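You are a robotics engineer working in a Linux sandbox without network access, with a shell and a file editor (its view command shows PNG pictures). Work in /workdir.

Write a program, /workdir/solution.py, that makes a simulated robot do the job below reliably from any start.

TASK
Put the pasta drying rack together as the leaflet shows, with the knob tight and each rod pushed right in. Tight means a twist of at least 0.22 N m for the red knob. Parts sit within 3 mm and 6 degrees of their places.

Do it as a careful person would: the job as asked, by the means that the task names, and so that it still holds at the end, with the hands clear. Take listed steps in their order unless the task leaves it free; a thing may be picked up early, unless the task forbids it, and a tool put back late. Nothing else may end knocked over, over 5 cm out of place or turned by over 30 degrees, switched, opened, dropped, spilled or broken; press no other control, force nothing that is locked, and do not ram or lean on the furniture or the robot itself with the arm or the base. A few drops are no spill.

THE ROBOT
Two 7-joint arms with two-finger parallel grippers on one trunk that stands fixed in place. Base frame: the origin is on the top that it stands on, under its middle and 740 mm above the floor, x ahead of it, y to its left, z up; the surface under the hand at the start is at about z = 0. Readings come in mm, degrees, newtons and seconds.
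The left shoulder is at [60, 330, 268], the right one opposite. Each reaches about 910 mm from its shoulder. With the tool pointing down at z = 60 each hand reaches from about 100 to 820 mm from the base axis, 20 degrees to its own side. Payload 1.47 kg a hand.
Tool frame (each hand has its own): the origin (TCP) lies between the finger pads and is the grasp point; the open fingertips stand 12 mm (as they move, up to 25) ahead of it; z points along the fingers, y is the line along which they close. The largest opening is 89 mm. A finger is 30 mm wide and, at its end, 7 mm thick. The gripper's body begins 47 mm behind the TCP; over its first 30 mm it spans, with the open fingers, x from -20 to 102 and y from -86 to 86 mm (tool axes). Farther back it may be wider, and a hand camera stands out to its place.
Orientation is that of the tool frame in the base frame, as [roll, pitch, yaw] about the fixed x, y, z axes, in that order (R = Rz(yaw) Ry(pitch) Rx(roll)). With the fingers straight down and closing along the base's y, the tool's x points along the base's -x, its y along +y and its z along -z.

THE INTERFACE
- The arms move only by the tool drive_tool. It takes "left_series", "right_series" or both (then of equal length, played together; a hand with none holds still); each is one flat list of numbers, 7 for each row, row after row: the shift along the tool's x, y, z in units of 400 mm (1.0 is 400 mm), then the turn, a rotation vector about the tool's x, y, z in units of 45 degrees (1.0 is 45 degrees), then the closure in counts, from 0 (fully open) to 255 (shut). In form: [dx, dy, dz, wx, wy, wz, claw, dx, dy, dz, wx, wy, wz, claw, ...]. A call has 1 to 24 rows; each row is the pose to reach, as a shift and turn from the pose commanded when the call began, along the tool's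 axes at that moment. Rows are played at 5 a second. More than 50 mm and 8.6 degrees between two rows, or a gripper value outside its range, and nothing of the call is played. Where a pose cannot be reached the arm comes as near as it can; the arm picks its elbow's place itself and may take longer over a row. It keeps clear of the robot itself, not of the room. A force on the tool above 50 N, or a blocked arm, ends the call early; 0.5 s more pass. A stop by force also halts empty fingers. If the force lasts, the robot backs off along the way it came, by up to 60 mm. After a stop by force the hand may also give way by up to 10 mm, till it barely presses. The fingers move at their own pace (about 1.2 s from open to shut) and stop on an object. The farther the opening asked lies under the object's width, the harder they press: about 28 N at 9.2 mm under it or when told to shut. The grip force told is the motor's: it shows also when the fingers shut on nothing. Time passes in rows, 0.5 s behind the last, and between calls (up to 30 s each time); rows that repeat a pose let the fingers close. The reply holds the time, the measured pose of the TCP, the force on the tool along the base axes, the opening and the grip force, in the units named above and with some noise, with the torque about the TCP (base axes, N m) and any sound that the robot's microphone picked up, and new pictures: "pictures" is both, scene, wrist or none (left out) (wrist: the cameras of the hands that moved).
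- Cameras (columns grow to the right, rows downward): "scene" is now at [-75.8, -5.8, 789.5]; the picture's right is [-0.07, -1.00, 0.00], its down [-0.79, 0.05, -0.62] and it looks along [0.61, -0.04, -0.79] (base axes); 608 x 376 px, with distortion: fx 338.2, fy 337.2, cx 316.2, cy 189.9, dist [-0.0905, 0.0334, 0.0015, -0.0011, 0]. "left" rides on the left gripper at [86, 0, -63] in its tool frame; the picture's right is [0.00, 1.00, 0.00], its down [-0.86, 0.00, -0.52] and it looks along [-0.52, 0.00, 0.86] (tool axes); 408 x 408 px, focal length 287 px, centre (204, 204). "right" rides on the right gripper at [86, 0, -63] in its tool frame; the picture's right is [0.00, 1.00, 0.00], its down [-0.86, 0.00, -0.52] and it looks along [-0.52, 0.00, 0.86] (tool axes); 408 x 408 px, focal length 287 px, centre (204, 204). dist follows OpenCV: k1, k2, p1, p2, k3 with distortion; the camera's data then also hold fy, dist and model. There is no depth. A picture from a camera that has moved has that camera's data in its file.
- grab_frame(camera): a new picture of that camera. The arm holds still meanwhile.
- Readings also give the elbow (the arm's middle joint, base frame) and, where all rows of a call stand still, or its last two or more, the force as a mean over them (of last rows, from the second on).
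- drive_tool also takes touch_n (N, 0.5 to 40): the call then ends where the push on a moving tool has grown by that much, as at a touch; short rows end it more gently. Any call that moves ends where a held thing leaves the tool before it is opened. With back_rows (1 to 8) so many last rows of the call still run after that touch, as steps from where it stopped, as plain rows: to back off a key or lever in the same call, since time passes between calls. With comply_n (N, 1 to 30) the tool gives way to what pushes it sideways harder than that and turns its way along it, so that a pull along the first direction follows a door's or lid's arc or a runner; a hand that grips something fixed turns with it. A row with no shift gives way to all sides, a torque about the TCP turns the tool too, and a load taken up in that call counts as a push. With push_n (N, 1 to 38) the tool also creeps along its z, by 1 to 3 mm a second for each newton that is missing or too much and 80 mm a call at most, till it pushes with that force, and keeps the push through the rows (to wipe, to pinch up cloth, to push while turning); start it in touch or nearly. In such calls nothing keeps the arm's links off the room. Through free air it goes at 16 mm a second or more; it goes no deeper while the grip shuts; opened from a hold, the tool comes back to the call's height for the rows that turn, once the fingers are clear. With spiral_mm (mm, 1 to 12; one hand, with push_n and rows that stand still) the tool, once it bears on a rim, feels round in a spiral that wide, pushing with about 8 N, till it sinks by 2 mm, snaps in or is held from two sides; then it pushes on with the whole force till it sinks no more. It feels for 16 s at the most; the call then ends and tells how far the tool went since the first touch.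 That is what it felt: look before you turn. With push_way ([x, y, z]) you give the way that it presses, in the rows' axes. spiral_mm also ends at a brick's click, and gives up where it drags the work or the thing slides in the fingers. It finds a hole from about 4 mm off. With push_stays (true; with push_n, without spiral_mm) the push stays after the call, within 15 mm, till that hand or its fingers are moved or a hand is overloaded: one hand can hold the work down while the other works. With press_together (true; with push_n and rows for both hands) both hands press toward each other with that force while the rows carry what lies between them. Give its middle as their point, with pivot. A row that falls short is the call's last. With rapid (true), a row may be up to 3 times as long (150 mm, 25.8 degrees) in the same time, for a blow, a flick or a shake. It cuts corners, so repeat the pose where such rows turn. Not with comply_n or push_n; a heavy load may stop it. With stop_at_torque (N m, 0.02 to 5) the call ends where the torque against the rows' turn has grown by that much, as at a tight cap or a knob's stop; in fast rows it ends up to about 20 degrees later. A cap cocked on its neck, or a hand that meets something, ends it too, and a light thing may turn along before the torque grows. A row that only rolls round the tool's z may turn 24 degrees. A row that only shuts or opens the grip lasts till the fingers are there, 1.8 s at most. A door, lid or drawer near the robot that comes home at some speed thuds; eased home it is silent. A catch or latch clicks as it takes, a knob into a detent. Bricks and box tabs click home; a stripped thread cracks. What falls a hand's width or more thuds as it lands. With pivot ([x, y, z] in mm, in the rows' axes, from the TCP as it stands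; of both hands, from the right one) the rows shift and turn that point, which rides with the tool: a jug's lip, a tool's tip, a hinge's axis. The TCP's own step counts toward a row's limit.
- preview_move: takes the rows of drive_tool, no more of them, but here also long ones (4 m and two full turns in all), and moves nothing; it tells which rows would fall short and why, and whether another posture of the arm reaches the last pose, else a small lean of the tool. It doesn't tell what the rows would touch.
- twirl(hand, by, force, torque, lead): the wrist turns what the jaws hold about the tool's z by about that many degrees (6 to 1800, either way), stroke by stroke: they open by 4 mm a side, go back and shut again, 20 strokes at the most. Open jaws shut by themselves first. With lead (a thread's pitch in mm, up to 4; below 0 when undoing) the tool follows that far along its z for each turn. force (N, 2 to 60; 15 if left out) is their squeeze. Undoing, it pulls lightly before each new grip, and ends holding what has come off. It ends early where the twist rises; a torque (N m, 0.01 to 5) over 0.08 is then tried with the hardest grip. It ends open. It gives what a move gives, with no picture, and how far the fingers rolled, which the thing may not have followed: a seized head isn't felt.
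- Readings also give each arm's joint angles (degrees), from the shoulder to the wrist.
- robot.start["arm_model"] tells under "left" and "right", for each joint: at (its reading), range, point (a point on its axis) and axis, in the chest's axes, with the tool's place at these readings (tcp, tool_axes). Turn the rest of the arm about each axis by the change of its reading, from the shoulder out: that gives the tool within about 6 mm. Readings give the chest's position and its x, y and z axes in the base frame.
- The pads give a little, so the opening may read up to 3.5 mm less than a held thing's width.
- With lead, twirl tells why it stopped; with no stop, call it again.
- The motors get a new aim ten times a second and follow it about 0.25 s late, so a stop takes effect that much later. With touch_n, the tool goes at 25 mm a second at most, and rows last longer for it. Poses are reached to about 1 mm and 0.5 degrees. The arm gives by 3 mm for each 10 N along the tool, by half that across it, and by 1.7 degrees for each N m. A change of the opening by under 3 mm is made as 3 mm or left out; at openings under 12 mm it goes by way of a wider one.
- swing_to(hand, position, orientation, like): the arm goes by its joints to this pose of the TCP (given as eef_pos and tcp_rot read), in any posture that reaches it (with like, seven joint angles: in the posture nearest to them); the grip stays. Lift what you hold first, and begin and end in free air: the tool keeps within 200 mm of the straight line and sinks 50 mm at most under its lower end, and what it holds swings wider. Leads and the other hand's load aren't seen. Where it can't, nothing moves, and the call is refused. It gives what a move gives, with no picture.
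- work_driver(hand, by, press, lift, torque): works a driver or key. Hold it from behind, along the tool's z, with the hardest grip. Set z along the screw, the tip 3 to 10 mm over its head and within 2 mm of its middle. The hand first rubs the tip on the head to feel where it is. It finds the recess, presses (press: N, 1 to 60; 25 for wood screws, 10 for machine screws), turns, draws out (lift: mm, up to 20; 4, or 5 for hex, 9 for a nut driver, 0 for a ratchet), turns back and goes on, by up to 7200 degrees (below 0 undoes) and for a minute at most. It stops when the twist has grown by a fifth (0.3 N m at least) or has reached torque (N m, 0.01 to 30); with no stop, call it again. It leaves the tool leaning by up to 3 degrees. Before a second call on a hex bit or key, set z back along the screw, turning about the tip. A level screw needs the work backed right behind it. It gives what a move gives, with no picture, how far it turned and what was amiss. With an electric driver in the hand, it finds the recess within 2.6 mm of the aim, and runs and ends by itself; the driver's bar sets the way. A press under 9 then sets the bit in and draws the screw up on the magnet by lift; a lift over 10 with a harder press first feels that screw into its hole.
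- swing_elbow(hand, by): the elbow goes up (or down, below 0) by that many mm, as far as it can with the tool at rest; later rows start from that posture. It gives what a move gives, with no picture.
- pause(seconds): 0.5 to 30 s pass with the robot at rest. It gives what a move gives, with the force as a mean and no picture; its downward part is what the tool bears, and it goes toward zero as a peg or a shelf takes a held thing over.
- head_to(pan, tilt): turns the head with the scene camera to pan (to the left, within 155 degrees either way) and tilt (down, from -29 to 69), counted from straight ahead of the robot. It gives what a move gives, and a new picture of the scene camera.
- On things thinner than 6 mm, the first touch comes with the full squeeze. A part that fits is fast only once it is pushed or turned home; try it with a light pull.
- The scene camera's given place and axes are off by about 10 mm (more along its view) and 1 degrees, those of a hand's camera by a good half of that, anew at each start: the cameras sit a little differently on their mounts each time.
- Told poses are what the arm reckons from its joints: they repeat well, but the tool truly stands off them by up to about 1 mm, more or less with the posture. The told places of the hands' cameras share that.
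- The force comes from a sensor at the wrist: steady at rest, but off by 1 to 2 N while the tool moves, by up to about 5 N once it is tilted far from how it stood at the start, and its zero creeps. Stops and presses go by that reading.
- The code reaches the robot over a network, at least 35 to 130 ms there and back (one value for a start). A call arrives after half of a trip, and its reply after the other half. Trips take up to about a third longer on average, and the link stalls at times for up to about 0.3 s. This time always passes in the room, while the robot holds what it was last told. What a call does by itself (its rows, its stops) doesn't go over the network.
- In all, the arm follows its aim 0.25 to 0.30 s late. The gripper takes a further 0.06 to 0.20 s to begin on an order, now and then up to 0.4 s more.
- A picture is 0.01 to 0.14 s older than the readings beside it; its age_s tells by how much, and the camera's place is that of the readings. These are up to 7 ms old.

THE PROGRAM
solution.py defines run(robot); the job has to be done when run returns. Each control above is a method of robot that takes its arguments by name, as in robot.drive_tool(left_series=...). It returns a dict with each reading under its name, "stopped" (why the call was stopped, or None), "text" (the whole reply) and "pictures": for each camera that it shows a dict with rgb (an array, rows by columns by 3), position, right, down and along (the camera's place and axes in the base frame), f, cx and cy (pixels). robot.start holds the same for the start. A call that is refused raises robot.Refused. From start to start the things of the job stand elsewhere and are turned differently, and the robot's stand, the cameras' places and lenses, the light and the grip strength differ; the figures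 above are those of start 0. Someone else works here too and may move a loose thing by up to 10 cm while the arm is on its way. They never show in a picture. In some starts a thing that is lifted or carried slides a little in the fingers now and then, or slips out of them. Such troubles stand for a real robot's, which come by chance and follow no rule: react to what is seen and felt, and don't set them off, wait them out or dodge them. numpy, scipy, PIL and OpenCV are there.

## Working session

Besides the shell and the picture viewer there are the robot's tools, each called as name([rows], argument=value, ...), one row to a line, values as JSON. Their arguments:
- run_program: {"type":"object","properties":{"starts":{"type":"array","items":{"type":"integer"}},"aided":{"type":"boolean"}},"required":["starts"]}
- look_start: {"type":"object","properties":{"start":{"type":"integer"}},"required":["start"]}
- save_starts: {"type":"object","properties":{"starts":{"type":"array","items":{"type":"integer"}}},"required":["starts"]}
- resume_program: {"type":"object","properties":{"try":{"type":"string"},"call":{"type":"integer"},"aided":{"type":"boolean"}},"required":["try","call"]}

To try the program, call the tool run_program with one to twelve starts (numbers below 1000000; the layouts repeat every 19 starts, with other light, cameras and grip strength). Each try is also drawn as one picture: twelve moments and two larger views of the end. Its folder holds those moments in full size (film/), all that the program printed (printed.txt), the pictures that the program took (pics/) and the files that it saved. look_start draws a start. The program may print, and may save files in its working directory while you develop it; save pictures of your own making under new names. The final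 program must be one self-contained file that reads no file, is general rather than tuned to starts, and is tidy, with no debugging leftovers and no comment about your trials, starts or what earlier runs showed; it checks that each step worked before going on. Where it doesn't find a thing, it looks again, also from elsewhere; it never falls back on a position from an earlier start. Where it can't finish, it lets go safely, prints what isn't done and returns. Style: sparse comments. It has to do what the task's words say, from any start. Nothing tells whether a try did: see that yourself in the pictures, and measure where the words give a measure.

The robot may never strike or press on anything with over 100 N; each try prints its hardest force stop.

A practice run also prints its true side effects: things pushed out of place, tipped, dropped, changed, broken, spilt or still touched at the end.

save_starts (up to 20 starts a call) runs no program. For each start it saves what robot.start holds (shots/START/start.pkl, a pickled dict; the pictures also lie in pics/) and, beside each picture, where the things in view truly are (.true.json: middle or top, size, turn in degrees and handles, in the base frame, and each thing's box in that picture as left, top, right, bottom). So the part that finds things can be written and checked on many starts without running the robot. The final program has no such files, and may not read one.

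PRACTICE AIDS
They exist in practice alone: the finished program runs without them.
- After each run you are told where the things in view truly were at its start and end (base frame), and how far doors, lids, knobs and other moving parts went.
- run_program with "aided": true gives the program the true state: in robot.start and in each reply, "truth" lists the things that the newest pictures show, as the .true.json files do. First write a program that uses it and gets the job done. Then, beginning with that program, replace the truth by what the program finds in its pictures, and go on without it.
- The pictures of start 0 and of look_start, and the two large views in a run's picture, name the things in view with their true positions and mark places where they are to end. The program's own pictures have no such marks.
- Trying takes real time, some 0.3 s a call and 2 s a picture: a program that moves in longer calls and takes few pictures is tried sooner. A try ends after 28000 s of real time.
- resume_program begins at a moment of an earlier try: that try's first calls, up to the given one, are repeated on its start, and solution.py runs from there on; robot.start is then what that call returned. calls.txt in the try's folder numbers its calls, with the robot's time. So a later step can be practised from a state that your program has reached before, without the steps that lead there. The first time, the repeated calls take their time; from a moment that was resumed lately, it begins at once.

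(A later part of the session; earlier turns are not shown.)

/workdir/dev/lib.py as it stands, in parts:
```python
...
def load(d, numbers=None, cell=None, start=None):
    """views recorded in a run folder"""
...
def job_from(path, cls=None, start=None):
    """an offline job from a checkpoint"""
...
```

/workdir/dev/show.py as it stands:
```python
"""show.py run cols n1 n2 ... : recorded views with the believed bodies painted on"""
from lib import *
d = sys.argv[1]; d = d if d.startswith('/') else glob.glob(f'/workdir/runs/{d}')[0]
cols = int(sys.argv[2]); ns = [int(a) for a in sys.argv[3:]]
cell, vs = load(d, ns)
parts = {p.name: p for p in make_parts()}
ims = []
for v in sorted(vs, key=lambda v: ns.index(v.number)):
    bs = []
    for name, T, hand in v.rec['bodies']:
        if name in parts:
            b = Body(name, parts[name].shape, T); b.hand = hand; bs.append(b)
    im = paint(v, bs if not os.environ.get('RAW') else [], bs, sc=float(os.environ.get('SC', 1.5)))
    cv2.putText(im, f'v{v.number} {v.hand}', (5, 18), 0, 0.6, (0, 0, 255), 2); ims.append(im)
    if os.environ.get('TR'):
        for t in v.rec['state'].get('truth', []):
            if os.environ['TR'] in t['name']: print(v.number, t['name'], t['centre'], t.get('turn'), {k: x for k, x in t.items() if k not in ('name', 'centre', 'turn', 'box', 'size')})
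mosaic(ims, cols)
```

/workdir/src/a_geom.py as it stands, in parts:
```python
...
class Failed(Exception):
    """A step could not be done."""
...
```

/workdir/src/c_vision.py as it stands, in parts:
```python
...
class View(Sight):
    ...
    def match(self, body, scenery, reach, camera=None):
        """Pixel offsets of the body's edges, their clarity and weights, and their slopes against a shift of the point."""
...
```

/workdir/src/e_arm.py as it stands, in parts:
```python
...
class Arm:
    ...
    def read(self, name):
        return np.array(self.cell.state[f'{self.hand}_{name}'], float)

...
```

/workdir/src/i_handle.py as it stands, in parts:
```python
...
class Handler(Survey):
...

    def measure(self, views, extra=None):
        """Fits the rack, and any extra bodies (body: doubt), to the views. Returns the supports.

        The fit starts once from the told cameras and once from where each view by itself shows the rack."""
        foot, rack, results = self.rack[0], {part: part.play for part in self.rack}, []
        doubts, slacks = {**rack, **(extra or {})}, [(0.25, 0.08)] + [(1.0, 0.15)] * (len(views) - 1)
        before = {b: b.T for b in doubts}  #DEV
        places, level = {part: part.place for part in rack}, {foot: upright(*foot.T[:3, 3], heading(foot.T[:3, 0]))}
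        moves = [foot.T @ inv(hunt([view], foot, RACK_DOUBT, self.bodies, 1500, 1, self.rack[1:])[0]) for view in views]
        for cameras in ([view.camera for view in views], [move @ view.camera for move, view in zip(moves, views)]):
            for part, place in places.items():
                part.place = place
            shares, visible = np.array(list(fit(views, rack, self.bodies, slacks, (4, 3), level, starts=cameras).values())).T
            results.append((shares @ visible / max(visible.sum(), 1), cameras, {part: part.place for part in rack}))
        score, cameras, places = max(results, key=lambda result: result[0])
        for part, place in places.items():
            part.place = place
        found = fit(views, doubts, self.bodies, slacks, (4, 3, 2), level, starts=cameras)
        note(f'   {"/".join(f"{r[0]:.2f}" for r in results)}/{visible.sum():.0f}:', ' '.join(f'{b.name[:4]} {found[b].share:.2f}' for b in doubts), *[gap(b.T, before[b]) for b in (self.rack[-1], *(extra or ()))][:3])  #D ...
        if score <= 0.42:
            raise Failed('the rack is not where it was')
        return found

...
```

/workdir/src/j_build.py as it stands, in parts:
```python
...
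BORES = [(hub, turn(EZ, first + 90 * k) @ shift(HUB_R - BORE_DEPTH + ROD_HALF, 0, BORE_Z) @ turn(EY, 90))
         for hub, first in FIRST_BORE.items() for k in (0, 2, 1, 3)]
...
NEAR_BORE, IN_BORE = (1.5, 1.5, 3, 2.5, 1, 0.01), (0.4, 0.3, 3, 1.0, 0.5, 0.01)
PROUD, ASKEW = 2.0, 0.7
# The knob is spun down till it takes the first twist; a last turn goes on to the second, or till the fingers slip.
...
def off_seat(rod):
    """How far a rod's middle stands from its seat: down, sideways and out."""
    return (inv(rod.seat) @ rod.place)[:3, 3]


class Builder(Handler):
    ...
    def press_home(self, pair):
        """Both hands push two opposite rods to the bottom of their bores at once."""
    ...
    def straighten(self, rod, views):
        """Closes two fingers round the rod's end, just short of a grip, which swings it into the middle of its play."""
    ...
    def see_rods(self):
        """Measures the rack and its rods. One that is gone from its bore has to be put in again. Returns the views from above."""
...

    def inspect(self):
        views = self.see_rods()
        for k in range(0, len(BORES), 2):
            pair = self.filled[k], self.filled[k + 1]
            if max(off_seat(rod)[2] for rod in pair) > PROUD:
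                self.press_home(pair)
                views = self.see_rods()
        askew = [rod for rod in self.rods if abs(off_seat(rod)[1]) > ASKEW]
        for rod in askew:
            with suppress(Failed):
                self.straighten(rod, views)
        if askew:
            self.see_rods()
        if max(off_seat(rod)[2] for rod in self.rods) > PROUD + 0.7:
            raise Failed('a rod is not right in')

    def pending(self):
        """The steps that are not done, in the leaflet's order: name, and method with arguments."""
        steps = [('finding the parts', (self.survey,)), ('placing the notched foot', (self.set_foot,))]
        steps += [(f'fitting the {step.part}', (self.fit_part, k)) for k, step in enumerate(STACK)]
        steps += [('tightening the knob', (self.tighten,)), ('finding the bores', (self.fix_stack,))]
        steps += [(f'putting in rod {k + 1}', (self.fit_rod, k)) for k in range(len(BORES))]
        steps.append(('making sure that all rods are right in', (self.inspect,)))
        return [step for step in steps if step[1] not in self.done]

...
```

```bash
cd /workdir; sed -n 299,302p runs/047_start67/notes.txt | cut -c1-420; cd dev; OMP_NUM_THREADS=1 SC=1.6 python3 show.py '047_start67' 3 217 218 219 220 227 228; grep -n "def mosaic" -A8 lib.py
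```

```text
[708 v220]    0.72/0.72/628: notc 0.82 arch 0.69 post 0.60 pale 0.56 dark 0.74 coll 0.00 wash 0.46 knob 0.66 rod  0.27 rod  0.27 rod  0.25 rod  0.33 rod  0.84 rod  0.84 rod  0.87 rod  0.82 [-0.16 -0.74 -0.25  0.01  0.04  1.09] [-4.08 -0.03 -0.26  0.19 -0.01  2.73] [ 3.11 -2.35 -0.39  0.13  0.    1.84]
[708 v220]  straighten rod 3 left 4 [0.21 1.59 2.63]
[713 v220]   fork None 10.9 [ 1.  -0.3 -0.2]
[718 v221]    0.72/0.72/866: notc 0.84 arch 0.72 post 0.64 pale 0.66 dark 0.74 coll 0.00 wash 0.48 knob 0.66 rod  0.35 rod  0.72 rod  0.78 rod  0.82 rod  0.83 rod  0.85 rod  0.87 rod  0.82 [-0.37  0.84  0.12 -0.11  0.09 -1.06] [ 2.01  0.29 -0.74 -0.72  0.48 -1.24] [-3.81  2.22  0.59 -0.04  0.03 -1.88]
22:def mosaic(ims, cols, out='/tmp/s.png'):
23-    h = max(i.shape[0] for i in ims); w = max(i.shape[1] for i in ims)
24-    W = np.zeros(((len(ims) + cols - 1) // cols * h, cols * w, 3), np.uint8)
25-    for k, im in enumerate(ims): W[k // cols * h:k // cols * h + im.shape[0], k % cols * w:k % cols * w + im.shape[1]] = im
26-    cv2.imwrite(out, W)
27-def rundir(i):
28-    return sorted(d for d in glob.glob(f'/workdir/runs/00[678]_start{i}'))[-1]
29-def load(d, numbers=None, cell=None, start=None):
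30-    """views recorded in a run folder"""
```

View /tmp/s.png

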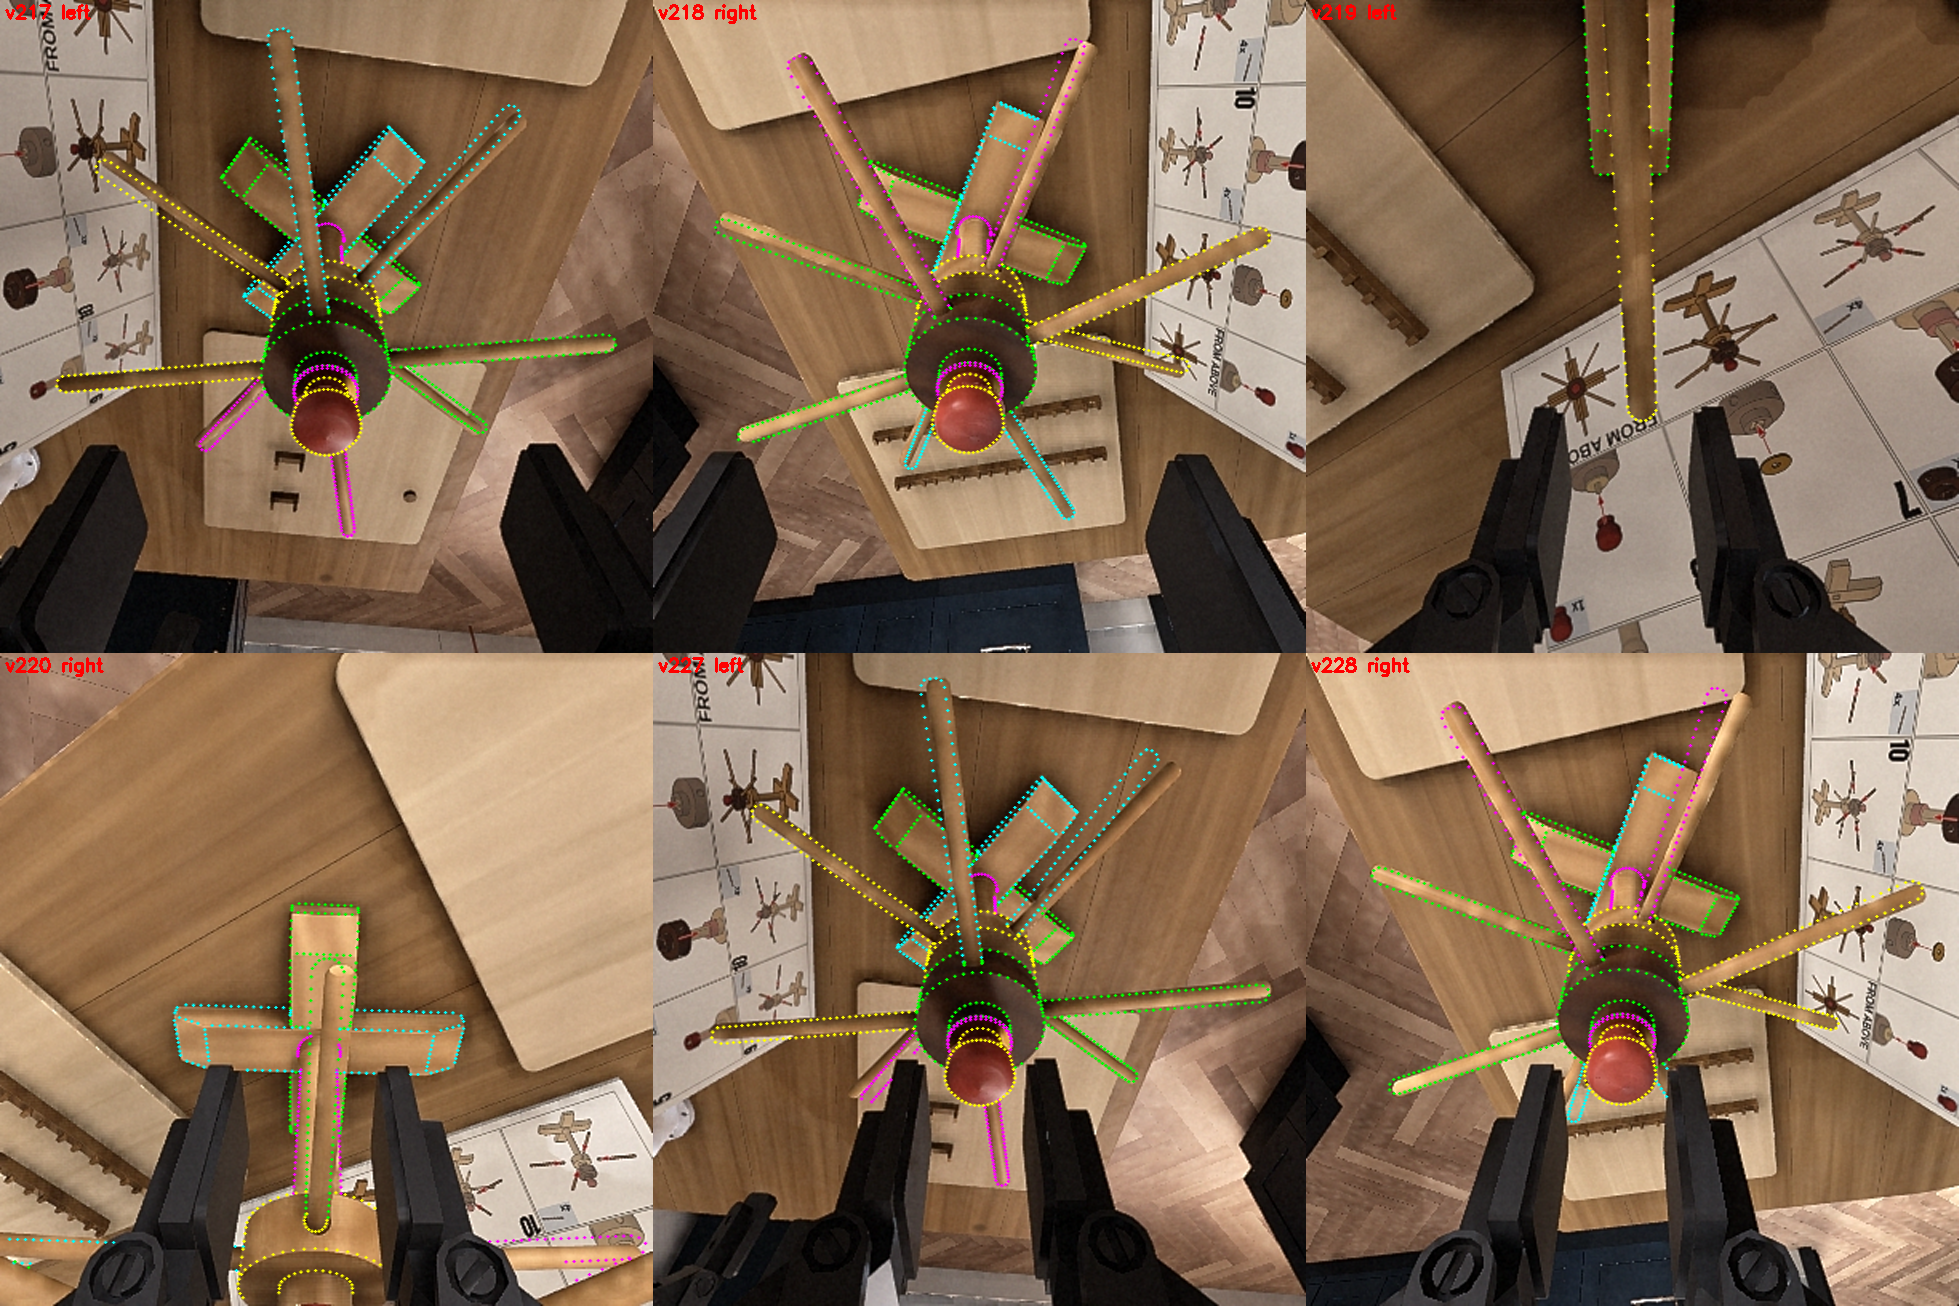

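```bash
cd /workdir; cat src/c_vision.py | sed -n 150,365p
```

```text
def swung(T, d, hinge):
    return hinge @ nudge(np.eye(4), d) @ inv(hinge) @ T


def twist_rows(slopes, arms, R):
    """Slopes against a shift and a turn, both given in the axes R."""
    return np.c_[slopes @ R, np.radians(np.cross(arms, slopes)) @ R]


def support(views, body, scenery, cameras=None):
    """The share of the body's visible edges that the pictures show, and how much edge is visible."""
    found = total = 0.0
    for k, view in enumerate(views):
        seen = view.match(body, scenery, 2, None if cameras is None else cameras[k])
        if seen:
            _, offsets, clear, weights, _, _ = seen
            found += (weights * clear * np.exp(-offsets ** 2)).sum()
            total += weights.sum()
    return Support(found / (total + 4), total)


def fit(views, doubts, scenery, slacks=None, reaches=(4, 3, 2, 2), priors=None, mounts=None, starts=None):
    """Moves the bodies in doubts (body: six deviations) till their edges lie on the pictures' edges.

    A mounted body moves with its base, which comes before it. A slack (mm, degrees) lets a view's
    camera stand off its told pose; a list of starts for the cameras is left at their fitted poses.
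    With mounts (hand: camera in the tool frame) those are corrected too. Returns each body's support."""
    bodies, given = list(doubts), priors or {}
    bases = [bodies.index(b.base) if b.base in doubts else None for b in bodies]
    slacks = [(0.3, 0.06)] * len(views) if slacks is None else slacks
    spread = np.concatenate([doubts[b] for b in bodies] + [np.repeat(s, 3) for s in slacks] + [np.repeat((8, 1), 3)] * 2)
    state, priors, hinges = np.zeros((len(spread) // 6, 6)), [], []
    for k, (body, base) in enumerate(zip(bodies, bases)):
        priors.append(given.get(body, body.T) if base is None else priors[base] @ body.seat)
        hinges.append(hinge_of(body, priors[k]))
        own = body.T if base is None else priors[base] @ body.place
        state[k] = gap(inv(hinges[k]) @ own @ inv(priors[k]) @ hinges[k], np.eye(4))
    for j, camera in enumerate(starts or []):
        state[len(bodies) + j] = gap(camera, views[j].camera)

    def cameras():
        return [nudge(v.camera if mounts is None else v.tools[v.hand] @ nudge(mounts[v.hand], state[HANDS.index(v.hand) - 2]),
                      state[len(bodies) + j]) for j, v in enumerate(views)]

    for reach in reaches:
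        rows, offsets, weights, groups = [], [], [], []
        for j, (view, camera) in enumerate(zip(views, cameras())):
            for k, body in enumerate(bodies):
                seen = view.match(body, scenery, reach, camera)
                if seen is None:
                    continue
                points, offset, clear, weight, numbers, slopes = seen
                J = np.zeros((len(points),) + state.shape)
                while k is not None:
                    hinge = view.tools[body.hand] if body.hand else hinges[k]
                    J[:, k] = twist_rows(slopes, points - apply(hinge, state[k, :3]), hinge[:3, :3])
                    k = bases[k]
                J[:, len(bodies) + j] = -twist_rows(slopes, points - camera[:3, 3], np.eye(3))
                if mounts is not None:
                    J[:, HANDS.index(view.hand) - 2] = -twist_rows(slopes, points - camera[:3, 3], view.tools[view.hand][:3, :3])
                rows.append(J.reshape(len(points), -1))
                offsets.append(offset)
                weights.append(clear * weight)
                groups.append(numbers + 1000 * len(groups))
        if not rows:
            break
        J, offsets, weights = np.concatenate(rows), np.concatenate(offsets), np.concatenate(weights)
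        groups = np.unique(np.concatenate(groups), return_inverse=True)[1]
        member = csr_matrix((np.ones(len(groups)), (groups, np.arange(len(groups)))))
        step, scale = np.zeros(state.size), reach / 4
        for _ in range(4):
            w = weights / (1 + ((offsets - J @ step) / scale) ** 2) ** 1.5 / scale ** 2
            # Each edge as a whole may seem shifted by a fraction of a pixel.
            shared, shared_offset = member @ (J * w[:, None]), member @ (w * offsets)
            share = 1 / (member @ w + 1 / 0.2 ** 2)
            H = J.T @ (J * w[:, None]) - shared.T @ (shared * share[:, None]) + np.diag(spread ** -2.0)
            step = np.linalg.solve(H, J.T @ (w * offsets) - shared.T @ (share * shared_offset) - state.ravel() / spread ** 2)
        state += step.reshape(-1, 6)
        for k, (body, base) in enumerate(zip(bodies, bases)):
            T = swung(priors[k], state[k], hinges[k])
            body.T = T if base is None else body.base.T @ inv(priors[base]) @ T
    found = {body: support(views, body, scenery, cameras()) for body in bodies}
    if starts:
        starts[:] = cameras()
    if mounts is not None:
        for k, hand in enumerate(HANDS):
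            mounts[hand] = nudge(mounts[hand], state[k - 2])
        for view in views:
            view.camera = view.tools[view.hand] @ mounts[view.hand]
    return found


def hunt(views, body, doubt, scenery, tries=3000, keep=4, riders=()):
    """Poses within the doubt where the edges of the body and its riders run roughly along the pictures', best first."""
    rng = np.random.default_rng(1)
    hinge, doubt = hinge_of(body, body.T), np.asarray(doubt, float)
    outlines = []
    for view in views:
        points, ways, weights, _ = map(np.concatenate, zip(*(view.edges(b, scenery) for b in (body, *riders))))
        k = rng.permutation(len(points))[:110 + 25 * len(riders)]
        outer = view.tools[body.hand] if body.hand else hinge
        if len(k) > 3:
            outlines.append((view, inv(outer) @ view.camera, apply(inv(outer), points[k]), ways[k] @ outer[:3, :3], weights[k]))
    if not outlines:
        return [body.T]

    def rate(moves, blur):
        R = Rotation.from_rotvec(moves[:, 3:], degrees=True).as_matrix().transpose(0, 2, 1)
        total = -0.01 * ((moves / doubt) ** 2).sum(1) * sum(o[4].sum() for o in outlines) / 6
        for view, camera, points, ways, weights in outlines:
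            moved = points @ R + moves[:, None, :3]
            uv = view.project(moved, camera)[0]
            t = view.project(moved + ways @ R, camera)[0] - uv
            grain = cv2.remap(cv2.GaussianBlur(view.grain, (0, 0), blur), uv.astype(np.float32), None, cv2.INTER_LINEAR)
            agree = (grain[..., 0] * (t[..., 1] ** 2 - t[..., 0] ** 2) - 2 * grain[..., 1] * t.prod(-1)) / ((t ** 2).sum(-1) + 1e-9)
            total += np.maximum(agree, -0.1) @ weights
        return total

    def distinct(moves, scores, n):
        lever = np.r_[np.ones(3), np.full(3, np.radians(body.shape.radius) / 2)]
        chosen = []
        for k in np.argsort(-scores)[:400]:
            if len(chosen) < n and all(np.linalg.norm((moves[k] - m) * lever) > 2.5 for m in chosen):
                chosen.append(moves[k])
        return np.array(chosen)

    moves = rng.uniform(-1.8, 1.8, (tries, 6)) * doubt
    moves[0] = 0
    moves = distinct(moves, rate(moves, 2.5), 24)
    for blur, shrink in ((2.0, 0.35), (1.3, 0.18), (0.8, 0.08)):
        cloud = moves[:, None] + rng.normal(size=(len(moves), 50, 6)) * doubt * shrink * (np.arange(50) > 0)[:, None]
        scores = rate(cloud.reshape(-1, 6), blur).reshape(len(moves), -1)
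        moves, scores = cloud[np.arange(len(moves)), scores.argmax(1)], scores.max(1)
    return [swung(body.T, d, hinge) for d in distinct(moves, scores, keep)]


def locate(views, body, doubt, scenery, slacks=None, tries=3000):
    """Searches the body's doubt and leaves it at the best fitting pose. Returns the share of its edges found."""
    prior, results = body.T, []
    for start in [prior] + hunt(views, body, doubt, scenery, tries):
        body.T = start
        score = fit(views, {body: doubt}, scenery, slacks, (3, 2, 2), {body: prior})[body].share
        results.append((score, body.T))
    score, body.T = max(results, key=lambda r: r[0])
    return score


class Ground:
    """The views' edges laid flat on a grid at any height over table and trays, to search for shapes."""

    def __init__(self, views, area, cell, scenery=(), trays=()):
        self.cell, self.levels = cell, {}
        spans = [np.arange(low, high, cell) for low, high in zip(np.min(area, 0)[:2], np.max(area, 0)[:2])]
        self.points = np.dstack([*np.meshgrid(*spans, indexing='ij'), np.zeros((len(spans[0]), len(spans[1])))])
        self.points[..., 2] = floor_at(self.points, trays)
        coarse = self.points[::4, ::4] + 20 * EZ
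        self.views = []
        for view in views:
            free = view.project(coarse)[1]
            free[free] = ~view.hidden(coarse[free], scenery, view.camera[:3, 3])
            free = cv2.resize(cv2.erode(free.astype(np.uint8), np.ones((3, 3))), self.points.shape[1::-1])
            if free.sum() > 50:
                i, j = np.nonzero(free)
                window = np.s_[i.min():i.max() + 2, j.min():j.max() + 2]
                self.views.append((view, window, free[window]))

    def level(self, z):
        if z not in self.levels:
            total, count = np.zeros(self.points.shape[:2] + (2,)), np.full(self.points.shape[:2], 1e-9)
            for view, window, free in self.views:
                uv, inside = view.project(self.points[window] + z * EZ)
                grain = cv2.remap(view.grain, uv.astype(np.float32), None, cv2.INTER_LINEAR)
                angle = np.arctan2(grain[..., 1], grain[..., 0]) / 2
                normal = np.dstack([np.cos(angle), np.sin(angle)])
                dx, dy = np.gradient(view.project(self.points[window] * [1, 1, 0] + z * EZ)[0], axis=(0, 1))
                angle = 2 * np.arctan2((normal * dy).sum(2), (normal * dx).sum(2))
                weight = inside * free * np.abs(dx[..., 0] * dy[..., 1] - dx[..., 1] * dy[..., 0])
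                total[window] += np.dstack([np.cos(angle), np.sin(angle)]) * (weight * np.linalg.norm(grain, axis=2))[..., None]
                count[window] += weight
            self.levels[z] = cv2.GaussianBlur((total / count[..., None]).astype(np.float32), (0, 0), 0.8)
        return self.levels[z]

    def scan(self, shape, rest, period, keep):
        """The best places for the shape lying as in rest, turned about the vertical: (score, pose)."""
        eye = apply(inv(rest), [0, 0, 3000])
        points, ways, weights, numbers = shape.samples(eye)
        seen = ~shape.hides(points, eye)
        points, ways = apply(rest, points), ways @ rest[:3, :3].T
        seen &= (weights > 0.55) & (np.abs(ways[:, 2]) < 0.6)
        points, ways, numbers = points[seen], ways[seen], numbers[seen]
        weights = np.bincount(numbers)[numbers] ** -0.3
        heights = np.round(points[:, 2] / 5) * 5
        pad = int(np.linalg.norm(points[:, :2], axis=1).max() / self.cell) + 2
        m, n = self.points.shape[:2]
        best, best_yaw = np.full((m, n), -1.0, np.float32), np.zeros((m, n))
        layers = {z: np.pad(self.level(z), ((pad, pad), (pad, pad), (0, 0))).transpose(2, 0, 1).copy() for z in set(heights)}
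        for yaw in np.linspace(0, period, max(1, int(np.radians(period) * pad / 1.6)), False):
            cells = np.round(apply(turn(EZ, yaw), points)[:, :2] / self.cell).astype(int) + pad
            angle = 2 * (np.arctan2(ways[:, 1], ways[:, 0]) + np.radians(yaw + 90))
            score = np.zeros((m, n), np.float32)
            for (i, j), z, a, w in zip(cells, heights, angle, weights / weights.sum()):
                for layer, factor in zip(layers[z], (np.cos(a), np.sin(a))):
                    cv2.scaleAdd(layer[i:i + m, j:j + n], w * factor, score, score)
            best_yaw[score > best] = yaw
            best = np.maximum(best, score)
        i, j = np.nonzero(best >= cv2.dilate(best, np.ones((9, 9))))
        order = np.argsort(-best[i, j])[:keep]
        return [(best[a, b], upright(*self.points[a, b], best_yaw[a, b]) @ rest) for a, b in zip(i[order], j[order])]


def floor_at(points, trays):
    """The height of the table or tray under these points."""
    z = np.zeros(np.shape(points)[:-1])
    for tray in trays:
        z = np.where((np.abs(apply(inv(tray.T), points)[..., :2]) < TRAY_HALF).all(-1), TRAY_Z, z)
    return z
```

```bash
cd /workdir; cat dev/dry.py; sed -n 27,60p dev/lib.py; cat dev/build.py
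```

```text
"""kinematic dry run with stubbed vision: dry.py layouts..."""
from lib import *
import lib, inspect as _i, traceback
VERB = os.environ.get("V"); lib._pk = pickle
class Dry:
    class Refused(Exception): pass
    def __init__(s, job): s.job = job; s.n = 0; s.swing = 0
    def setq(s, arm, q):
        T = arm.chain.tcp(q)[0]; st = s.job.state
        st[f'{arm.hand}_joint angles'] = list(q); st[f'{arm.hand}_eef_pos'] = T[:3, 3]; st[f'{arm.hand}_tcp_rot'] = Rotation.from_matrix(T[:3, :3]).as_euler('xyz', degrees=True)
    def swing_to(s, hand, position, orientation, like):
        s.n += 1; arm = s.job.arms[hand]; s.swing += np.abs(arm.q - like).max(); s.setq(arm, np.array(like)); return {'stopped': None}
    def drive_tool(s, touch_n=None, **k):
        s.n += 1; fr = {f.function: f.frame.f_locals for f in _i.stack(0)}; stopped = None
        for hand, arm in s.job.arms.items():
            if f'{hand}_series' not in k: continue
            rows = np.reshape(k[f'{hand}_series'], (-1, 7)); T0, q = arm.T, arm.q
            assert len(rows) <= 24
            d = np.diff(np.r_[np.zeros((1, 7)), rows], axis=0); assert np.linalg.norm(d[:, :3], axis=1).max() * 400 <= 50 and np.linalg.norm(d[:, 3:6], axis=1).max() * 45 <= 8.6
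            if touch_n and 'slide_both' in fr: rows = rows[:int(len(rows) * 0.55)]; stopped = 'touch'
            elif touch_n == 4 and 'insert' in fr and 'sinks' in fr: rows = rows[:int(len(rows) * 0.55)]; stopped = 'touch'
            elif touch_n == 3 and 'put_down' in fr: rows = rows[:int(len(rows) * 0.67)]; stopped = 'touch'
            for r in rows:
                q, ok = arm.chain.solve(T0 @ nudge(np.eye(4), np.r_[r[:3] * 400, r[3:6] * 45]), q); q = q[0]
                if not ok[0]: print('   short in', list(fr)[3:8]); break
            s.setq(arm, q); w = OPEN * (1 - rows[-1, 6] / 255)
            if rows[-1, 6] == 255:
                w = fr['take']['grasp'].width if 'take' in fr and 'goal' in fr['take'] else fr['take_hold']['hold'].width if 'hold' in fr.get('take_hold', {}) else 0 if 'press_home' in fr else arm.width
            s.job.state[f'{hand}_width'] = w
        return {'stopped': stopped}
    def twirl(s, **k): return {'stopped': 'rose to the torque'}
lib.locate = lambda *a, **k: 0.8
lib.fit = lambda views, doubts, *a, **k: {b: Support(0.8, 50) for b in doubts}
lib.support = lambda *a: Support(0.8, 50)
import types
Cell.look = lambda self, hand: types.SimpleNamespace(camera=np.eye(4))
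lib.hunt = lambda views, body, *a, **k: [body.T]
KEEP = ('take', ' watch', 'site', ' carried') if not os.environ.get('ALL') else ('',)
lib.note = lambda *a: print('  ', *a) if VERB and a[0].startswith(KEEP) else None
def begin(job, name):
    if VERB: print('==', name, job.robot.n, f'{time.process_time():.0f}')
    job.now = name
    if not job.dither:
        lib._calls[0] = job.robot.n; os.makedirs(f'/tmp/dry/start{job.layout}', exist_ok=True); os.chdir(f'/tmp/dry/start{job.layout}'); lib.checkpoint(job, f'{len(job.done):02d}')
def mishap_note(job):
    e = sys.exc_info()[1]; print('   MISHAP', job.now, repr(e), ' < '.join(f.name for f in traceback.extract_tb(e.__traceback__)[::-1]), flush=True)
lib.begin, lib.mishap_note = begin, mishap_note
lib.pressed = lib.true_rods = lambda *a: None
Builder.find_again = lambda self, part: self.add(part)
def dry(i, step=1):
    job = job_from(f'/workdir/dev/cache/start{i}/cp_01.pkl' if step == 1 else f'/tmp/dry/start{i}/cp_{step:02d}.pkl'); job.robot = Dry(job); job.layout = i
    for a in job.arms.values(): job.robot.setq(a, a.q)
    return job
if __name__ == '__main__':
  for arg in sys.argv[1:]:
    job = dry(*map(int, arg.split(':'))); i = job.layout; t0 = time.process_time()
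    try: job.build()
    except Failed as e: print('   FAILED', e)
    job.clear_away()
    print(i, 'left', len(job.pending()), 'calls', job.robot.n, 'swing', int(job.robot.swing), f'cpu {time.process_time() - t0:.0f} rss {__import__("resource").getrusage(0).ru_maxrss >> 10}', 'site', job.rack[0].T[:2, 3], f'{heading(job.rack[0].T[:3, 0]):.0f}', flush=True)
def rundir(i):
    return sorted(d for d in glob.glob(f'/workdir/runs/00[678]_start{i}'))[-1]
def load(d, numbers=None, cell=None, start=None):
    """views recorded in a run folder"""
    out = []
    for f in sorted(glob.glob(d + '/v*.pkl')):
        n = int(f[-7:-4])
        if numbers is not None and n not in numbers: continue
        r = pickle.load(open(f, 'rb'))
        if cell is None:
            cell = Cell(FakeRobot(shot(int(d.split('start')[-1].split('_')[0].strip('/')) % 19) if start is None else start))
        cell.state.update(r['state']); cell.mounts.update(r['mounts'])
        v = cell.view(r['picture'], r['hand']); v.rec = r; v.number = n; out.append(v)
    return cell, out
def bgr(v): return np.ascontiguousarray(v.rgb[..., ::-1])
def run_truth(vs):
    seen = {}
    for v in vs:
        for t in v.rec['state'].get('truth', []): seen[(t['name'], tuple(t['centre']))] = t
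    return list(seen.values())
def survey_data(i):
    c,vs=load(rundir(i)); m,T=pickle.load(open(f'/workdir/dev/cache/cal{i}.pkl','rb'))
    c.mounts.update(m)
    for v in vs[1:]: v.camera=v.tools[v.hand]@m[v.hand]
    return c,vs,T
def ortho(v,xs,ys,z):
    P=np.dstack([*np.meshgrid(xs,ys,indexing='ij'),np.full((len(xs),len(ys)),z)])
    uv,ins=v.project(P)
    return cv2.remap(bgr(v),uv.astype(np.float32),None,cv2.INTER_CUBIC)*ins[...,None].astype(np.uint8)
def job_from(path, cls=None, start=None):
    """an offline job from a checkpoint"""
    ns = globals()
    if 'restore' not in ns:
        src = open('/workdir/dev/rec.py').read()
"""build.py main.py [checkpoint.pkl] -> solution.py ; build.py final"""
import sys, glob, base64, zlib, pickle
src = '\n\n'.join(open(f).read().rstrip('\n') + '\n' for f in sorted(glob.glob('/workdir/src/[a-z]_*.py')))
if sys.argv[1] == 'final':
    out = ''.join(l for l in src.splitlines(True) if not l.rstrip().endswith('#DEV'))
else:
    out = src + open('/workdir/dev/rec.py').read()
    if len(sys.argv) > 2:
        raw = open(sys.argv[2], 'rb').read(); print('resume at call', pickle.loads(raw)['calls'])
        out += f"CP = _pk.loads(_zl.decompress(_b64.b64decode({base64.b64encode(zlib.compress(raw))!r})))\n"
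    else: out += 'CP = None\n'
    import os
    out += f"DROP = {os.environ.get('DROP', 0)}\nLAST = {os.environ.get('LAST', 99)}\n" + (open(sys.argv[1]).read() if sys.argv[1] != 'dev' else '')
compile(out, 'solution.py', 'exec')
open('/workdir/solution.py', 'w').write(out)
```

```bash
cd /workdir/dev; cat > t_str.py <<'EOF'
"""replays the measurement before each straighten: t_str.py run..."""
from lib import *
import lib, re
def setup(d, n):
    job = job_from(f'{d}/cp_19.pkl'); cell, vs = load(d, [n]); rec = vs[0].rec; job.state.update(rec['state'])
    Ts = {name: T for name, T, hand in rec['bodies']}
    for b in job.rack + job.rods: b.T = Ts[b.name]
    return job, vs[0]
for run in sys.argv[1:]:
    d = f'/workdir/runs/{run}'; lines = open(d + '/notes.txt').read().splitlines(); top = None
    for l in lines:
        m = re.match(r'\[\d+ v(\d+)\]\s+(final proud|straighten)', l)
        if not m: continue
        n = int(m[1])
        if m[2] == 'final proud': top = n; continue
        job, v = setup(d, n - 1); views = [v, *load(d, [top - 2, top - 1])[1]]
        rod = job.parts[l.split('straighten ')[1][:5]]
        out = []; lib.note = lambda *a: out.append(a)
        found = job.measure(views, dict.fromkeys(job.rods, IN_BORE))
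        print(run, n, rod.name, 'then', l.split('[')[-1], 'now', np.round(off_seat(rod), 2), 'shares', np.round([found[r].share for r in job.rods], 2), flush=True)
EOF
OMP_NUM_THREADS=1 python3 t_str.py 047_start67 047_start73 2>&1 | cut -c1-200
```

```text
047_start67 220 rod 3 then 0.21 1.59 2.63] now [0.21 1.59 2.63] shares [0.27 0.27 0.25 0.33 0.84 0.84 0.87 0.82]
047_start67 221 rod 4 then  0.43 -1.73  0.71] now [ 0.43 -1.73  0.71] shares [0.35 0.72 0.78 0.82 0.83 0.85 0.87 0.82]
047_start67 222 rod 5 then 0.1  1.36 0.83] now [0.1  1.36 0.83] shares [0.23 0.28 0.8  0.33 0.83 0.84 0.88 0.83]
047_start67 223 rod 6 then 0.3  0.54 0.94] now [0.3  0.54 0.94] shares [0.29 0.29 0.78 0.62 0.83 0.83 0.87 0.83]
047_start67 224 rod 7 then -0.08  1.83  0.77] now [-0.08  1.83  0.77] shares [0.33 0.23 0.79 0.58 0.84 0.84 0.87 0.82]
047_start67 225 rod 8 then -0.09 -2.29  1.  ] now [-0.09 -2.29  1.  ] shares [0.27 0.23 0.78 0.75 0.84 0.86 0.87 0.82]
047_start73 230 rod 1 then 0.56 1.33 0.97] now [0.56 1.33 0.97] shares [0.7  0.7  0.77 0.72 0.32 0.23 0.59 0.82]
047_start73 231 rod 2 then  0.36 -2.42  0.72] now [ 0.36 -2.42  0.72] shares [0.78 0.7  0.77 0.75 0.32 0.22 0.77 0.84]
047_start73 232 rod 3 then  1.36 -0.78  1.38] now [ 1.36 -0.78  1.38] shares [0.23 0.7  0.21 0.48 0.16 0.19 0.47 0.6 ]
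047_start73 233 rod 4 then 0.06 1.65 0.47] now [0.06 1.65 0.47] shares [0.79 0.71 0.77 0.77 0.15 0.23 0.77 0.83]
047_start73 234 rod 5 then  0.1  -1.   -2.17] now [ 0.1  -1.   -2.17] shares [0.77 0.7  0.77 0.58 0.14 0.25 0.77 0.83]
047_start73 235 rod 6 then -0.07 -2.59  1.2 ] now [-0.07 -2.59  1.2 ] shares [0.78 0.66 0.72 0.73 0.32 0.24 0.77 0.83]
047_start73 236 rod 7 then 1.39 1.22 3.36] now [1.39 1.22 3.36] shares [0.23 0.7  0.78 0.74 0.14 0.16 0.16 0.2 ]
047_start73 237 rod 8 then  0.02 -1.15  0.67] now [ 0.02 -1.15  0.67] shares [0.77 0.73 0.76 0.79 0.28 0.25 0.77 0.77]
```

```bash
cd /workdir; python3 - <<'EOF'
p='src/i_handle.py'; s=open(p).read()
s=s.replace('''    def measure(self, views, extra=None):
        """Fits the rack, and any extra bodies (body: doubt), to the views. Returns the supports.

        The fit starts once from the told cameras and once from where each view by itself shows the rack."""
        foot, rack, results = self.rack[0], {part: part.play for part in self.rack}, []
        doubts, slacks = {**rack, **(extra or {})}, [(0.25, 0.08)] + [(1.0, 0.15)] * (len(views) - 1)
''','''    def measure(self, views, extra=None):
        """Fits the rack, and any extra bodies (body: doubt), to the views. Returns the supports.

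        The fit starts once from the told cameras and once from where each view by itself shows the rack."""
        foot, results, slacks = self.rack[0], [], [(0.25, 0.08)] + [(1.0, 0.15)] * (len(views) - 1)
        doubts = {**{part: part.play for part in self.rack}, **(extra or {})}
        rack = {part: doubt for part, doubt in doubts.items() if part.seat is not None}
''')
open(p,'w').write(s)
EOF
cd dev; OMP_NUM_THREADS=1 python3 t_str.py 047_start67 047_start73 2>&1 | cut -c1-200
```

```text
047_start67 220 rod 3 then 0.21 1.59 2.63] now [-0.    1.9   1.23] shares [0.82 0.68 0.79 0.79 0.83 0.84 0.87 0.82]
047_start67 221 rod 4 then  0.43 -1.73  0.71] now [ 0.41 -2.73  0.57] shares [0.36 0.34 0.78 0.82 0.83 0.85 0.87 0.82]
047_start67 222 rod 5 then 0.1  1.36 0.83] now [0.07 1.51 0.81] shares [0.79 0.67 0.8  0.78 0.83 0.84 0.88 0.83]
047_start67 223 rod 6 then 0.3  0.54 0.94] now [0.29 0.6  0.99] shares [0.29 0.29 0.78 0.64 0.83 0.83 0.87 0.83]
047_start67 224 rod 7 then -0.08  1.83  0.77] now [-0.13  1.88  0.67] shares [0.31 0.23 0.79 0.78 0.83 0.84 0.87 0.82]
047_start67 225 rod 8 then -0.09 -2.29  1.  ] now [-0.05 -2.22  0.94] shares [0.27 0.27 0.78 0.78 0.84 0.85 0.87 0.82]
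047_start73 230 rod 1 then 0.56 1.33 0.97] now [0.28 1.27 1.12] shares [0.76 0.69 0.78 0.73 0.79 0.83 0.78 0.83]
047_start73 231 rod 2 then  0.36 -2.42  0.72] now [ 0.11 -2.48  0.01] shares [0.77 0.69 0.77 0.75 0.79 0.84 0.77 0.83]
047_start73 232 rod 3 then  1.36 -0.78  1.38] now [-0.01  1.12  1.02] shares [0.77 0.7  0.81 0.73 0.79 0.24 0.77 0.83]
047_start73 233 rod 4 then 0.06 1.65 0.47] now [0.06 1.64 0.45] shares [0.79 0.71 0.77 0.77 0.15 0.26 0.77 0.83]
047_start73 234 rod 5 then  0.1  -1.   -2.17] now [-0.29 -2.17 -2.13] shares [0.78 0.7  0.77 0.59 0.16 0.26 0.77 0.83]
047_start73 235 rod 6 then -0.07 -2.59  1.2 ] now [ 0.26 -2.87  0.97] shares [0.78 0.66 0.72 0.73 0.79 0.23 0.77 0.84]
047_start73 236 rod 7 then 1.39 1.22 3.36] now [-0.15  2.27  0.34] shares [0.76 0.7  0.78 0.73 0.78 0.25 0.75 0.82]
047_start73 237 rod 8 then  0.02 -1.15  0.67] now [ 0.06 -0.61  0.68] shares [0.77 0.73 0.76 0.78 0.16 0.19 0.47 0.77]
```

```bash
cd /workdir/dev; python3 - <<'EOF'
s=open('t_str.py').read()
s=s.replace("top = n; continue","top = n; job = None; continue")
s=s.replace("        job, v = setup(d, n - 1); views","        if job is None: job, v = setup(d, n - 1)\n        else: v = load(d, [n - 1])[1][0]; job.state.update(v.rec['state'])\n        views")
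open('t_str.py','w').write(s)
EOF
(OMP_NUM_THREADS=1 python3 t_str.py 047_start67 047_start73 047_start66 047_start69 > /tmp/a.txt 2>&1 &  OMP_NUM_THREADS=1 python3 t_str.py 047_start71 047_start72 047_start74 047_start75 047_start89 > /tmp/b.txt 2>&1; wait); cat /tmp/a.txt /tmp/b.txt | cut -c9-150
```

```text
t67 220 rod 3 then 0.21 1.59 2.63] now [-0.    1.9   1.23] shares [0.82 0.68 0.79 0.79 0.83 0.84 0.87 0.82]
t67 221 rod 4 then  0.43 -1.73  0.71] now [ 0.42 -1.72  0.76] shares [0.81 0.72 0.79 0.82 0.83 0.85 0.87 0.82]
t67 222 rod 5 then 0.1  1.36 0.83] now [0.07 1.5  0.81] shares [0.79 0.67 0.8  0.78 0.83 0.84 0.88 0.83]
t67 223 rod 6 then 0.3  0.54 0.94] now [0.15 0.83 1.02] shares [0.8  0.75 0.79 0.65 0.83 0.83 0.87 0.83]
t67 224 rod 7 then -0.08  1.83  0.77] now [-0.05  2.08  0.72] shares [0.82 0.72 0.79 0.79 0.83 0.84 0.87 0.82]
t67 225 rod 8 then -0.09 -2.29  1.  ] now [-0.01 -1.94  0.9 ] shares [0.83 0.68 0.78 0.79 0.84 0.85 0.87 0.82]
t73 230 rod 1 then 0.56 1.33 0.97] now [0.28 1.27 1.12] shares [0.76 0.69 0.78 0.73 0.79 0.83 0.78 0.83]
t73 231 rod 2 then  0.36 -2.42  0.72] now [ 0.1  -2.49 -0.01] shares [0.78 0.7  0.77 0.75 0.79 0.84 0.77 0.83]
t73 232 rod 3 then  1.36 -0.78  1.38] now [-0.12  1.    0.97] shares [0.78 0.7  0.81 0.73 0.79 0.83 0.77 0.83]
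t73 233 rod 4 then 0.06 1.65 0.47] now [0.08 1.45 0.46] shares [0.78 0.71 0.77 0.77 0.79 0.83 0.77 0.83]
t73 234 rod 5 then  0.1  -1.   -2.17] now [0.26 2.07 0.96] shares [0.77 0.7  0.77 0.59 0.81 0.83 0.77 0.83]
t73 235 rod 6 then -0.07 -2.59  1.2 ] now [0.4  2.1  1.69] shares [0.78 0.66 0.71 0.73 0.79 0.82 0.77 0.84]
t73 236 rod 7 then 1.39 1.22 3.36] now [-0.3   1.65  0.26] shares [0.77 0.7  0.77 0.72 0.78 0.83 0.75 0.83]
t73 237 rod 8 then  0.02 -1.15  0.67] now [-0.05 -2.05  0.6 ] shares [0.77 0.72 0.76 0.78 0.73 0.81 0.77 0.77]
t66 208 rod 1 then  0.01 -0.77  0.7 ] now [ 0.01 -0.76  0.69] shares [0.82 0.72 0.79 0.82 0.74 0.71 0.79 0.8 ]
t66 209 rod 2 then  0.26 -0.21  0.72] now [-0.12 -0.68  0.72] shares [0.82 0.74 0.8  0.82 0.74 0.7  0.79 0.78]
t66 210 rod 3 then -0.09 -0.75  1.05] now [-0.11 -0.75  1.04] shares [0.73 0.69 0.81 0.82 0.73 0.7  0.79 0.78]
t66 211 rod 5 then  0.19 -1.05  0.63] now [ 0.19 -1.05  0.63] shares [0.79 0.69 0.77 0.83 0.77 0.7  0.79 0.79]
t66 212 rod 8 then  0.05 -0.6   0.75] now [ 0.05 -0.6   0.75] shares [0.83 0.71 0.79 0.83 0.75 0.74 0.79 0.73]
t69 228 rod 1 then -0.07  1.43  1.47] now [-0.07  1.44  1.47] shares [0.8  0.72 0.7  0.78 0.82 0.87 0.74 0.79]
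t69 229 rod 2 then  0.02 -0.71  0.7 ] now [ 0.02 -0.71  0.7 ] shares [0.82 0.78 0.69 0.79 0.82 0.87 0.75 0.79]
t69 230 rod 3 then -0.08 -0.64  1.12] now [ 0.05 -0.73  1.17] shares [0.83 0.73 0.7  0.79 0.8  0.87 0.75 0.79]
t69 231 rod 5 then -0.03 -1.67  0.86] now [-0.03 -1.68  0.86] shares [0.83 0.76 0.75 0.78 0.81 0.87 0.75 0.79]
t69 232 rod 6 then -0.11 -0.68  1.1 ] now [-0.1  -0.68  1.09] shares [0.85 0.72 0.69 0.83 0.82 0.81 0.75 0.8 ]
t69 233 rod 7 then -0.12 -0.86  0.84] now [-0.11 -0.86  0.84] shares [0.83 0.76 0.69 0.79 0.82 0.87 0.78 0.79]
t69 234 rod 8 then 0.13 1.01 0.79] now [0.13 1.01 0.79] shares [0.81 0.72 0.71 0.79 0.79 0.87 0.75 0.79]
t71 208 rod 1 then -0.06  1.03  0.53] now [-0.06  1.02  0.52] shares [0.78 0.72 0.7  0.78 0.78 0.76 0.76 0.74]
t71 209 rod 3 then -0.23 -0.78  0.25] now [-0.23 -0.78  0.25] shares [0.83 0.73 0.75 0.78 0.78 0.75 0.76 0.74]
t71 210 rod 4 then -0.64 -0.66  0.95] now [-0.66 -0.66  0.99] shares [0.81 0.74 0.7  0.77 0.76 0.75 0.76 0.74]
t71 211 rod 5 then -0.05 -0.71  0.6 ] now [-0.05 -0.71  0.6 ] shares [0.78 0.71 0.7  0.76 0.76 0.76 0.75 0.75]
t71 212 rod 6 then -0.29  0.72  0.12] now [-0.23  0.88  0.61] shares [0.82 0.77 0.74 0.78 0.78 0.79 0.76 0.74]
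t71 213 rod 7 then -0.26 -0.8   0.83] now [-0.25 -0.8   0.83] shares [0.84 0.74 0.76 0.78 0.78 0.76 0.8  0.74]
t72 208 rod 2 then  0.15 -0.41  0.89] now [ 0.15 -0.41  0.89] shares [0.8  0.79 0.86 0.8  0.83 0.83 0.85 0.88]
t72 209 rod 3 then -0.08 -0.68  0.85] now [-0.08 -0.67  0.85] shares [0.8  0.75 0.8  0.78 0.83 0.83 0.84 0.88]
t72 210 rod 4 then  0.54 -0.1   1.04] now [ 0.53 -0.2   1.04] shares [0.82 0.76 0.85 0.67 0.83 0.83 0.84 0.88]
t72 211 rod 5 then  0.13 -1.75  0.92] now [ 0.13 -1.75  0.91] shares [0.77 0.74 0.83 0.77 0.82 0.83 0.84 0.89]
t72 212 rod 6 then 0.08 1.99 0.82] now [0.08 1.99 0.83] shares [0.79 0.77 0.84 0.83 0.83 0.82 0.86 0.89]
t74 208 rod 1 then 0.21 1.44 1.67] now [0.19 1.45 1.65] shares [0.69 0.78 0.81 0.75 0.78 0.74 0.83 0.77]
t74 209 rod 2 then  0.08 -1.29  1.37] now [ 0.08 -1.29  1.37] shares [0.75 0.78 0.8  0.73 0.78 0.74 0.83 0.77]
t74 210 rod 3 then 0.06 1.39 0.8 ] now [0.06 1.39 0.79] shares [0.75 0.74 0.85 0.73 0.78 0.74 0.82 0.77]
t74 211 rod 5 then  0.41 -1.42  0.95] now [ 0.41 -1.43  0.95] shares [0.75 0.75 0.68 0.73 0.79 0.74 0.84 0.8 ]
t74 212 rod 6 then -0.09  2.18  0.93] now [-0.08  2.17  0.93] shares [0.72 0.76 0.78 0.76 0.78 0.77 0.83 0.79]
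t74 213 rod 7 then -0.12 -0.81  0.92] now [-0.12 -0.81  0.93] shares [0.75 0.79 0.79 0.76 0.78 0.74 0.84 0.77]
t74 214 rod 8 then  0.12 -0.92  1.07] now [ 0.12 -0.91  1.06] shares [0.78 0.78 0.81 0.73 0.79 0.73 0.84 0.77]
t75 208 rod 1 then 0.33 2.23 1.33] now [0.33 2.23 1.33] shares [0.76 0.83 0.84 0.72 0.74 0.79 0.74 0.85]
t75 209 rod 2 then -0.54  1.93  0.6 ] now [-0.54  1.93  0.59] shares [0.84 0.82 0.84 0.71 0.75 0.79 0.74 0.85]
t75 210 rod 3 then  0.07 -1.71  1.13] now [ 0.07 -1.7   1.14] shares [0.8  0.79 0.75 0.7  0.75 0.79 0.74 0.85]
t75 211 rod 5 then  0.2  -0.97  0.82] now [ 0.35 -0.96  0.81] shares [0.65 0.83 0.7  0.71 0.72 0.8  0.75 0.86]
t75 212 rod 6 then  0.59 -1.02  0.97] now [ 0.59 -1.01  0.97] shares [0.83 0.79 0.83 0.77 0.75 0.84 0.75 0.86]
t75 213 rod 8 then 0.33 1.35 0.69] now [0.32 1.35 0.69] shares [0.81 0.81 0.84 0.79 0.75 0.79 0.74 0.77]
t89 216 rod 2 then  0.76 -0.23  1.06] now [ 0.06 -1.56  1.01] shares [0.73 0.67 0.8  0.8  0.75 0.83 0.78 0.72]
t89 217 rod 6 then -0.47 -1.28  1.06] now [-0.5  -1.15  1.03] shares [0.75 0.59 0.82 0.81 0.75 0.77 0.74 0.69]
```

```bash
cd /workdir; python3 - <<'EOF'
p='src/j_build.py'; s=open(p).read()
old=s[s.index("    def inspect(self):"):s.index("    def pending(self):")]
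new='''    def inspect(self):
        """Pushes in the rods that stand proud and straightens those that stand askew. A second round mends what is left."""
        views = self.see_rods()
        for leeway in (ASKEW, 2 * ASKEW):
            for k in range(0, len(BORES), 2):
                pair = self.filled[k], self.filled[k + 1]
                if max(off_seat(rod)[2] for rod in pair) > PROUD:
                    self.press_home(pair)
                    views = self.see_rods()
            askew = [rod for rod in self.rods if abs(off_seat(rod)[1]) > leeway]
            for rod in askew:
                with suppress(Failed):
                    self.straighten(rod, views)
            if askew:
                views = self.see_rods()
        if max(off_seat(rod)[2] for rod in self.rods) > PROUD + 1:
            raise Failed('a rod is not right in')

'''
s=s.replace(old,new).replace("PROUD, ASKEW = 2.0, 0.7","PROUD, ASKEW = 1.7, 0.7")
open(p,'w').write(s)
EOF
cd dev; (OMP_NUM_THREADS=1 python3 dry.py 13 2 > /tmp/a.txt 2>&1 & OMP_NUM_THREADS=1 python3 dry.py 11 0 > /tmp/b.txt 2>&1; wait); cat /tmp/a.txt /tmp/b.txt | cut -c1-200; python3 lint.py 2>&1 | tail -5
```

```text
13 left 0 calls 409 swing 8872 cpu 145 rss 144 site [503.65  -9.64] 90
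2 left 0 calls 405 swing 6943 cpu 138 rss 145 site [477.53  35.46] 135
11 left 0 calls 394 swing 8089 cpu 173 rss 148 site [477.36 135.33] 45
0 left 0 calls 395 swing 6489 cpu 127 rss 156 site [476.76  35.5 ] 135
local pressed pair
attr truth 2334
local __getattr__ s
undefined set()
2441 lines; over 130: 42 over 140: 20 max 250
```

```bash
cd /workdir; mkdir -p bak/ctx13a && cp src/*.py bak/ctx13a/; python3 dev/build.py dev; df -h /workdir | tail -1; free -m | head -2
```

```text
/dev/vda        252G   12G   70G  14% /
               total        used        free      shared  buff/cache   available
Mem:            3984         385        3368          13         504        3599
```

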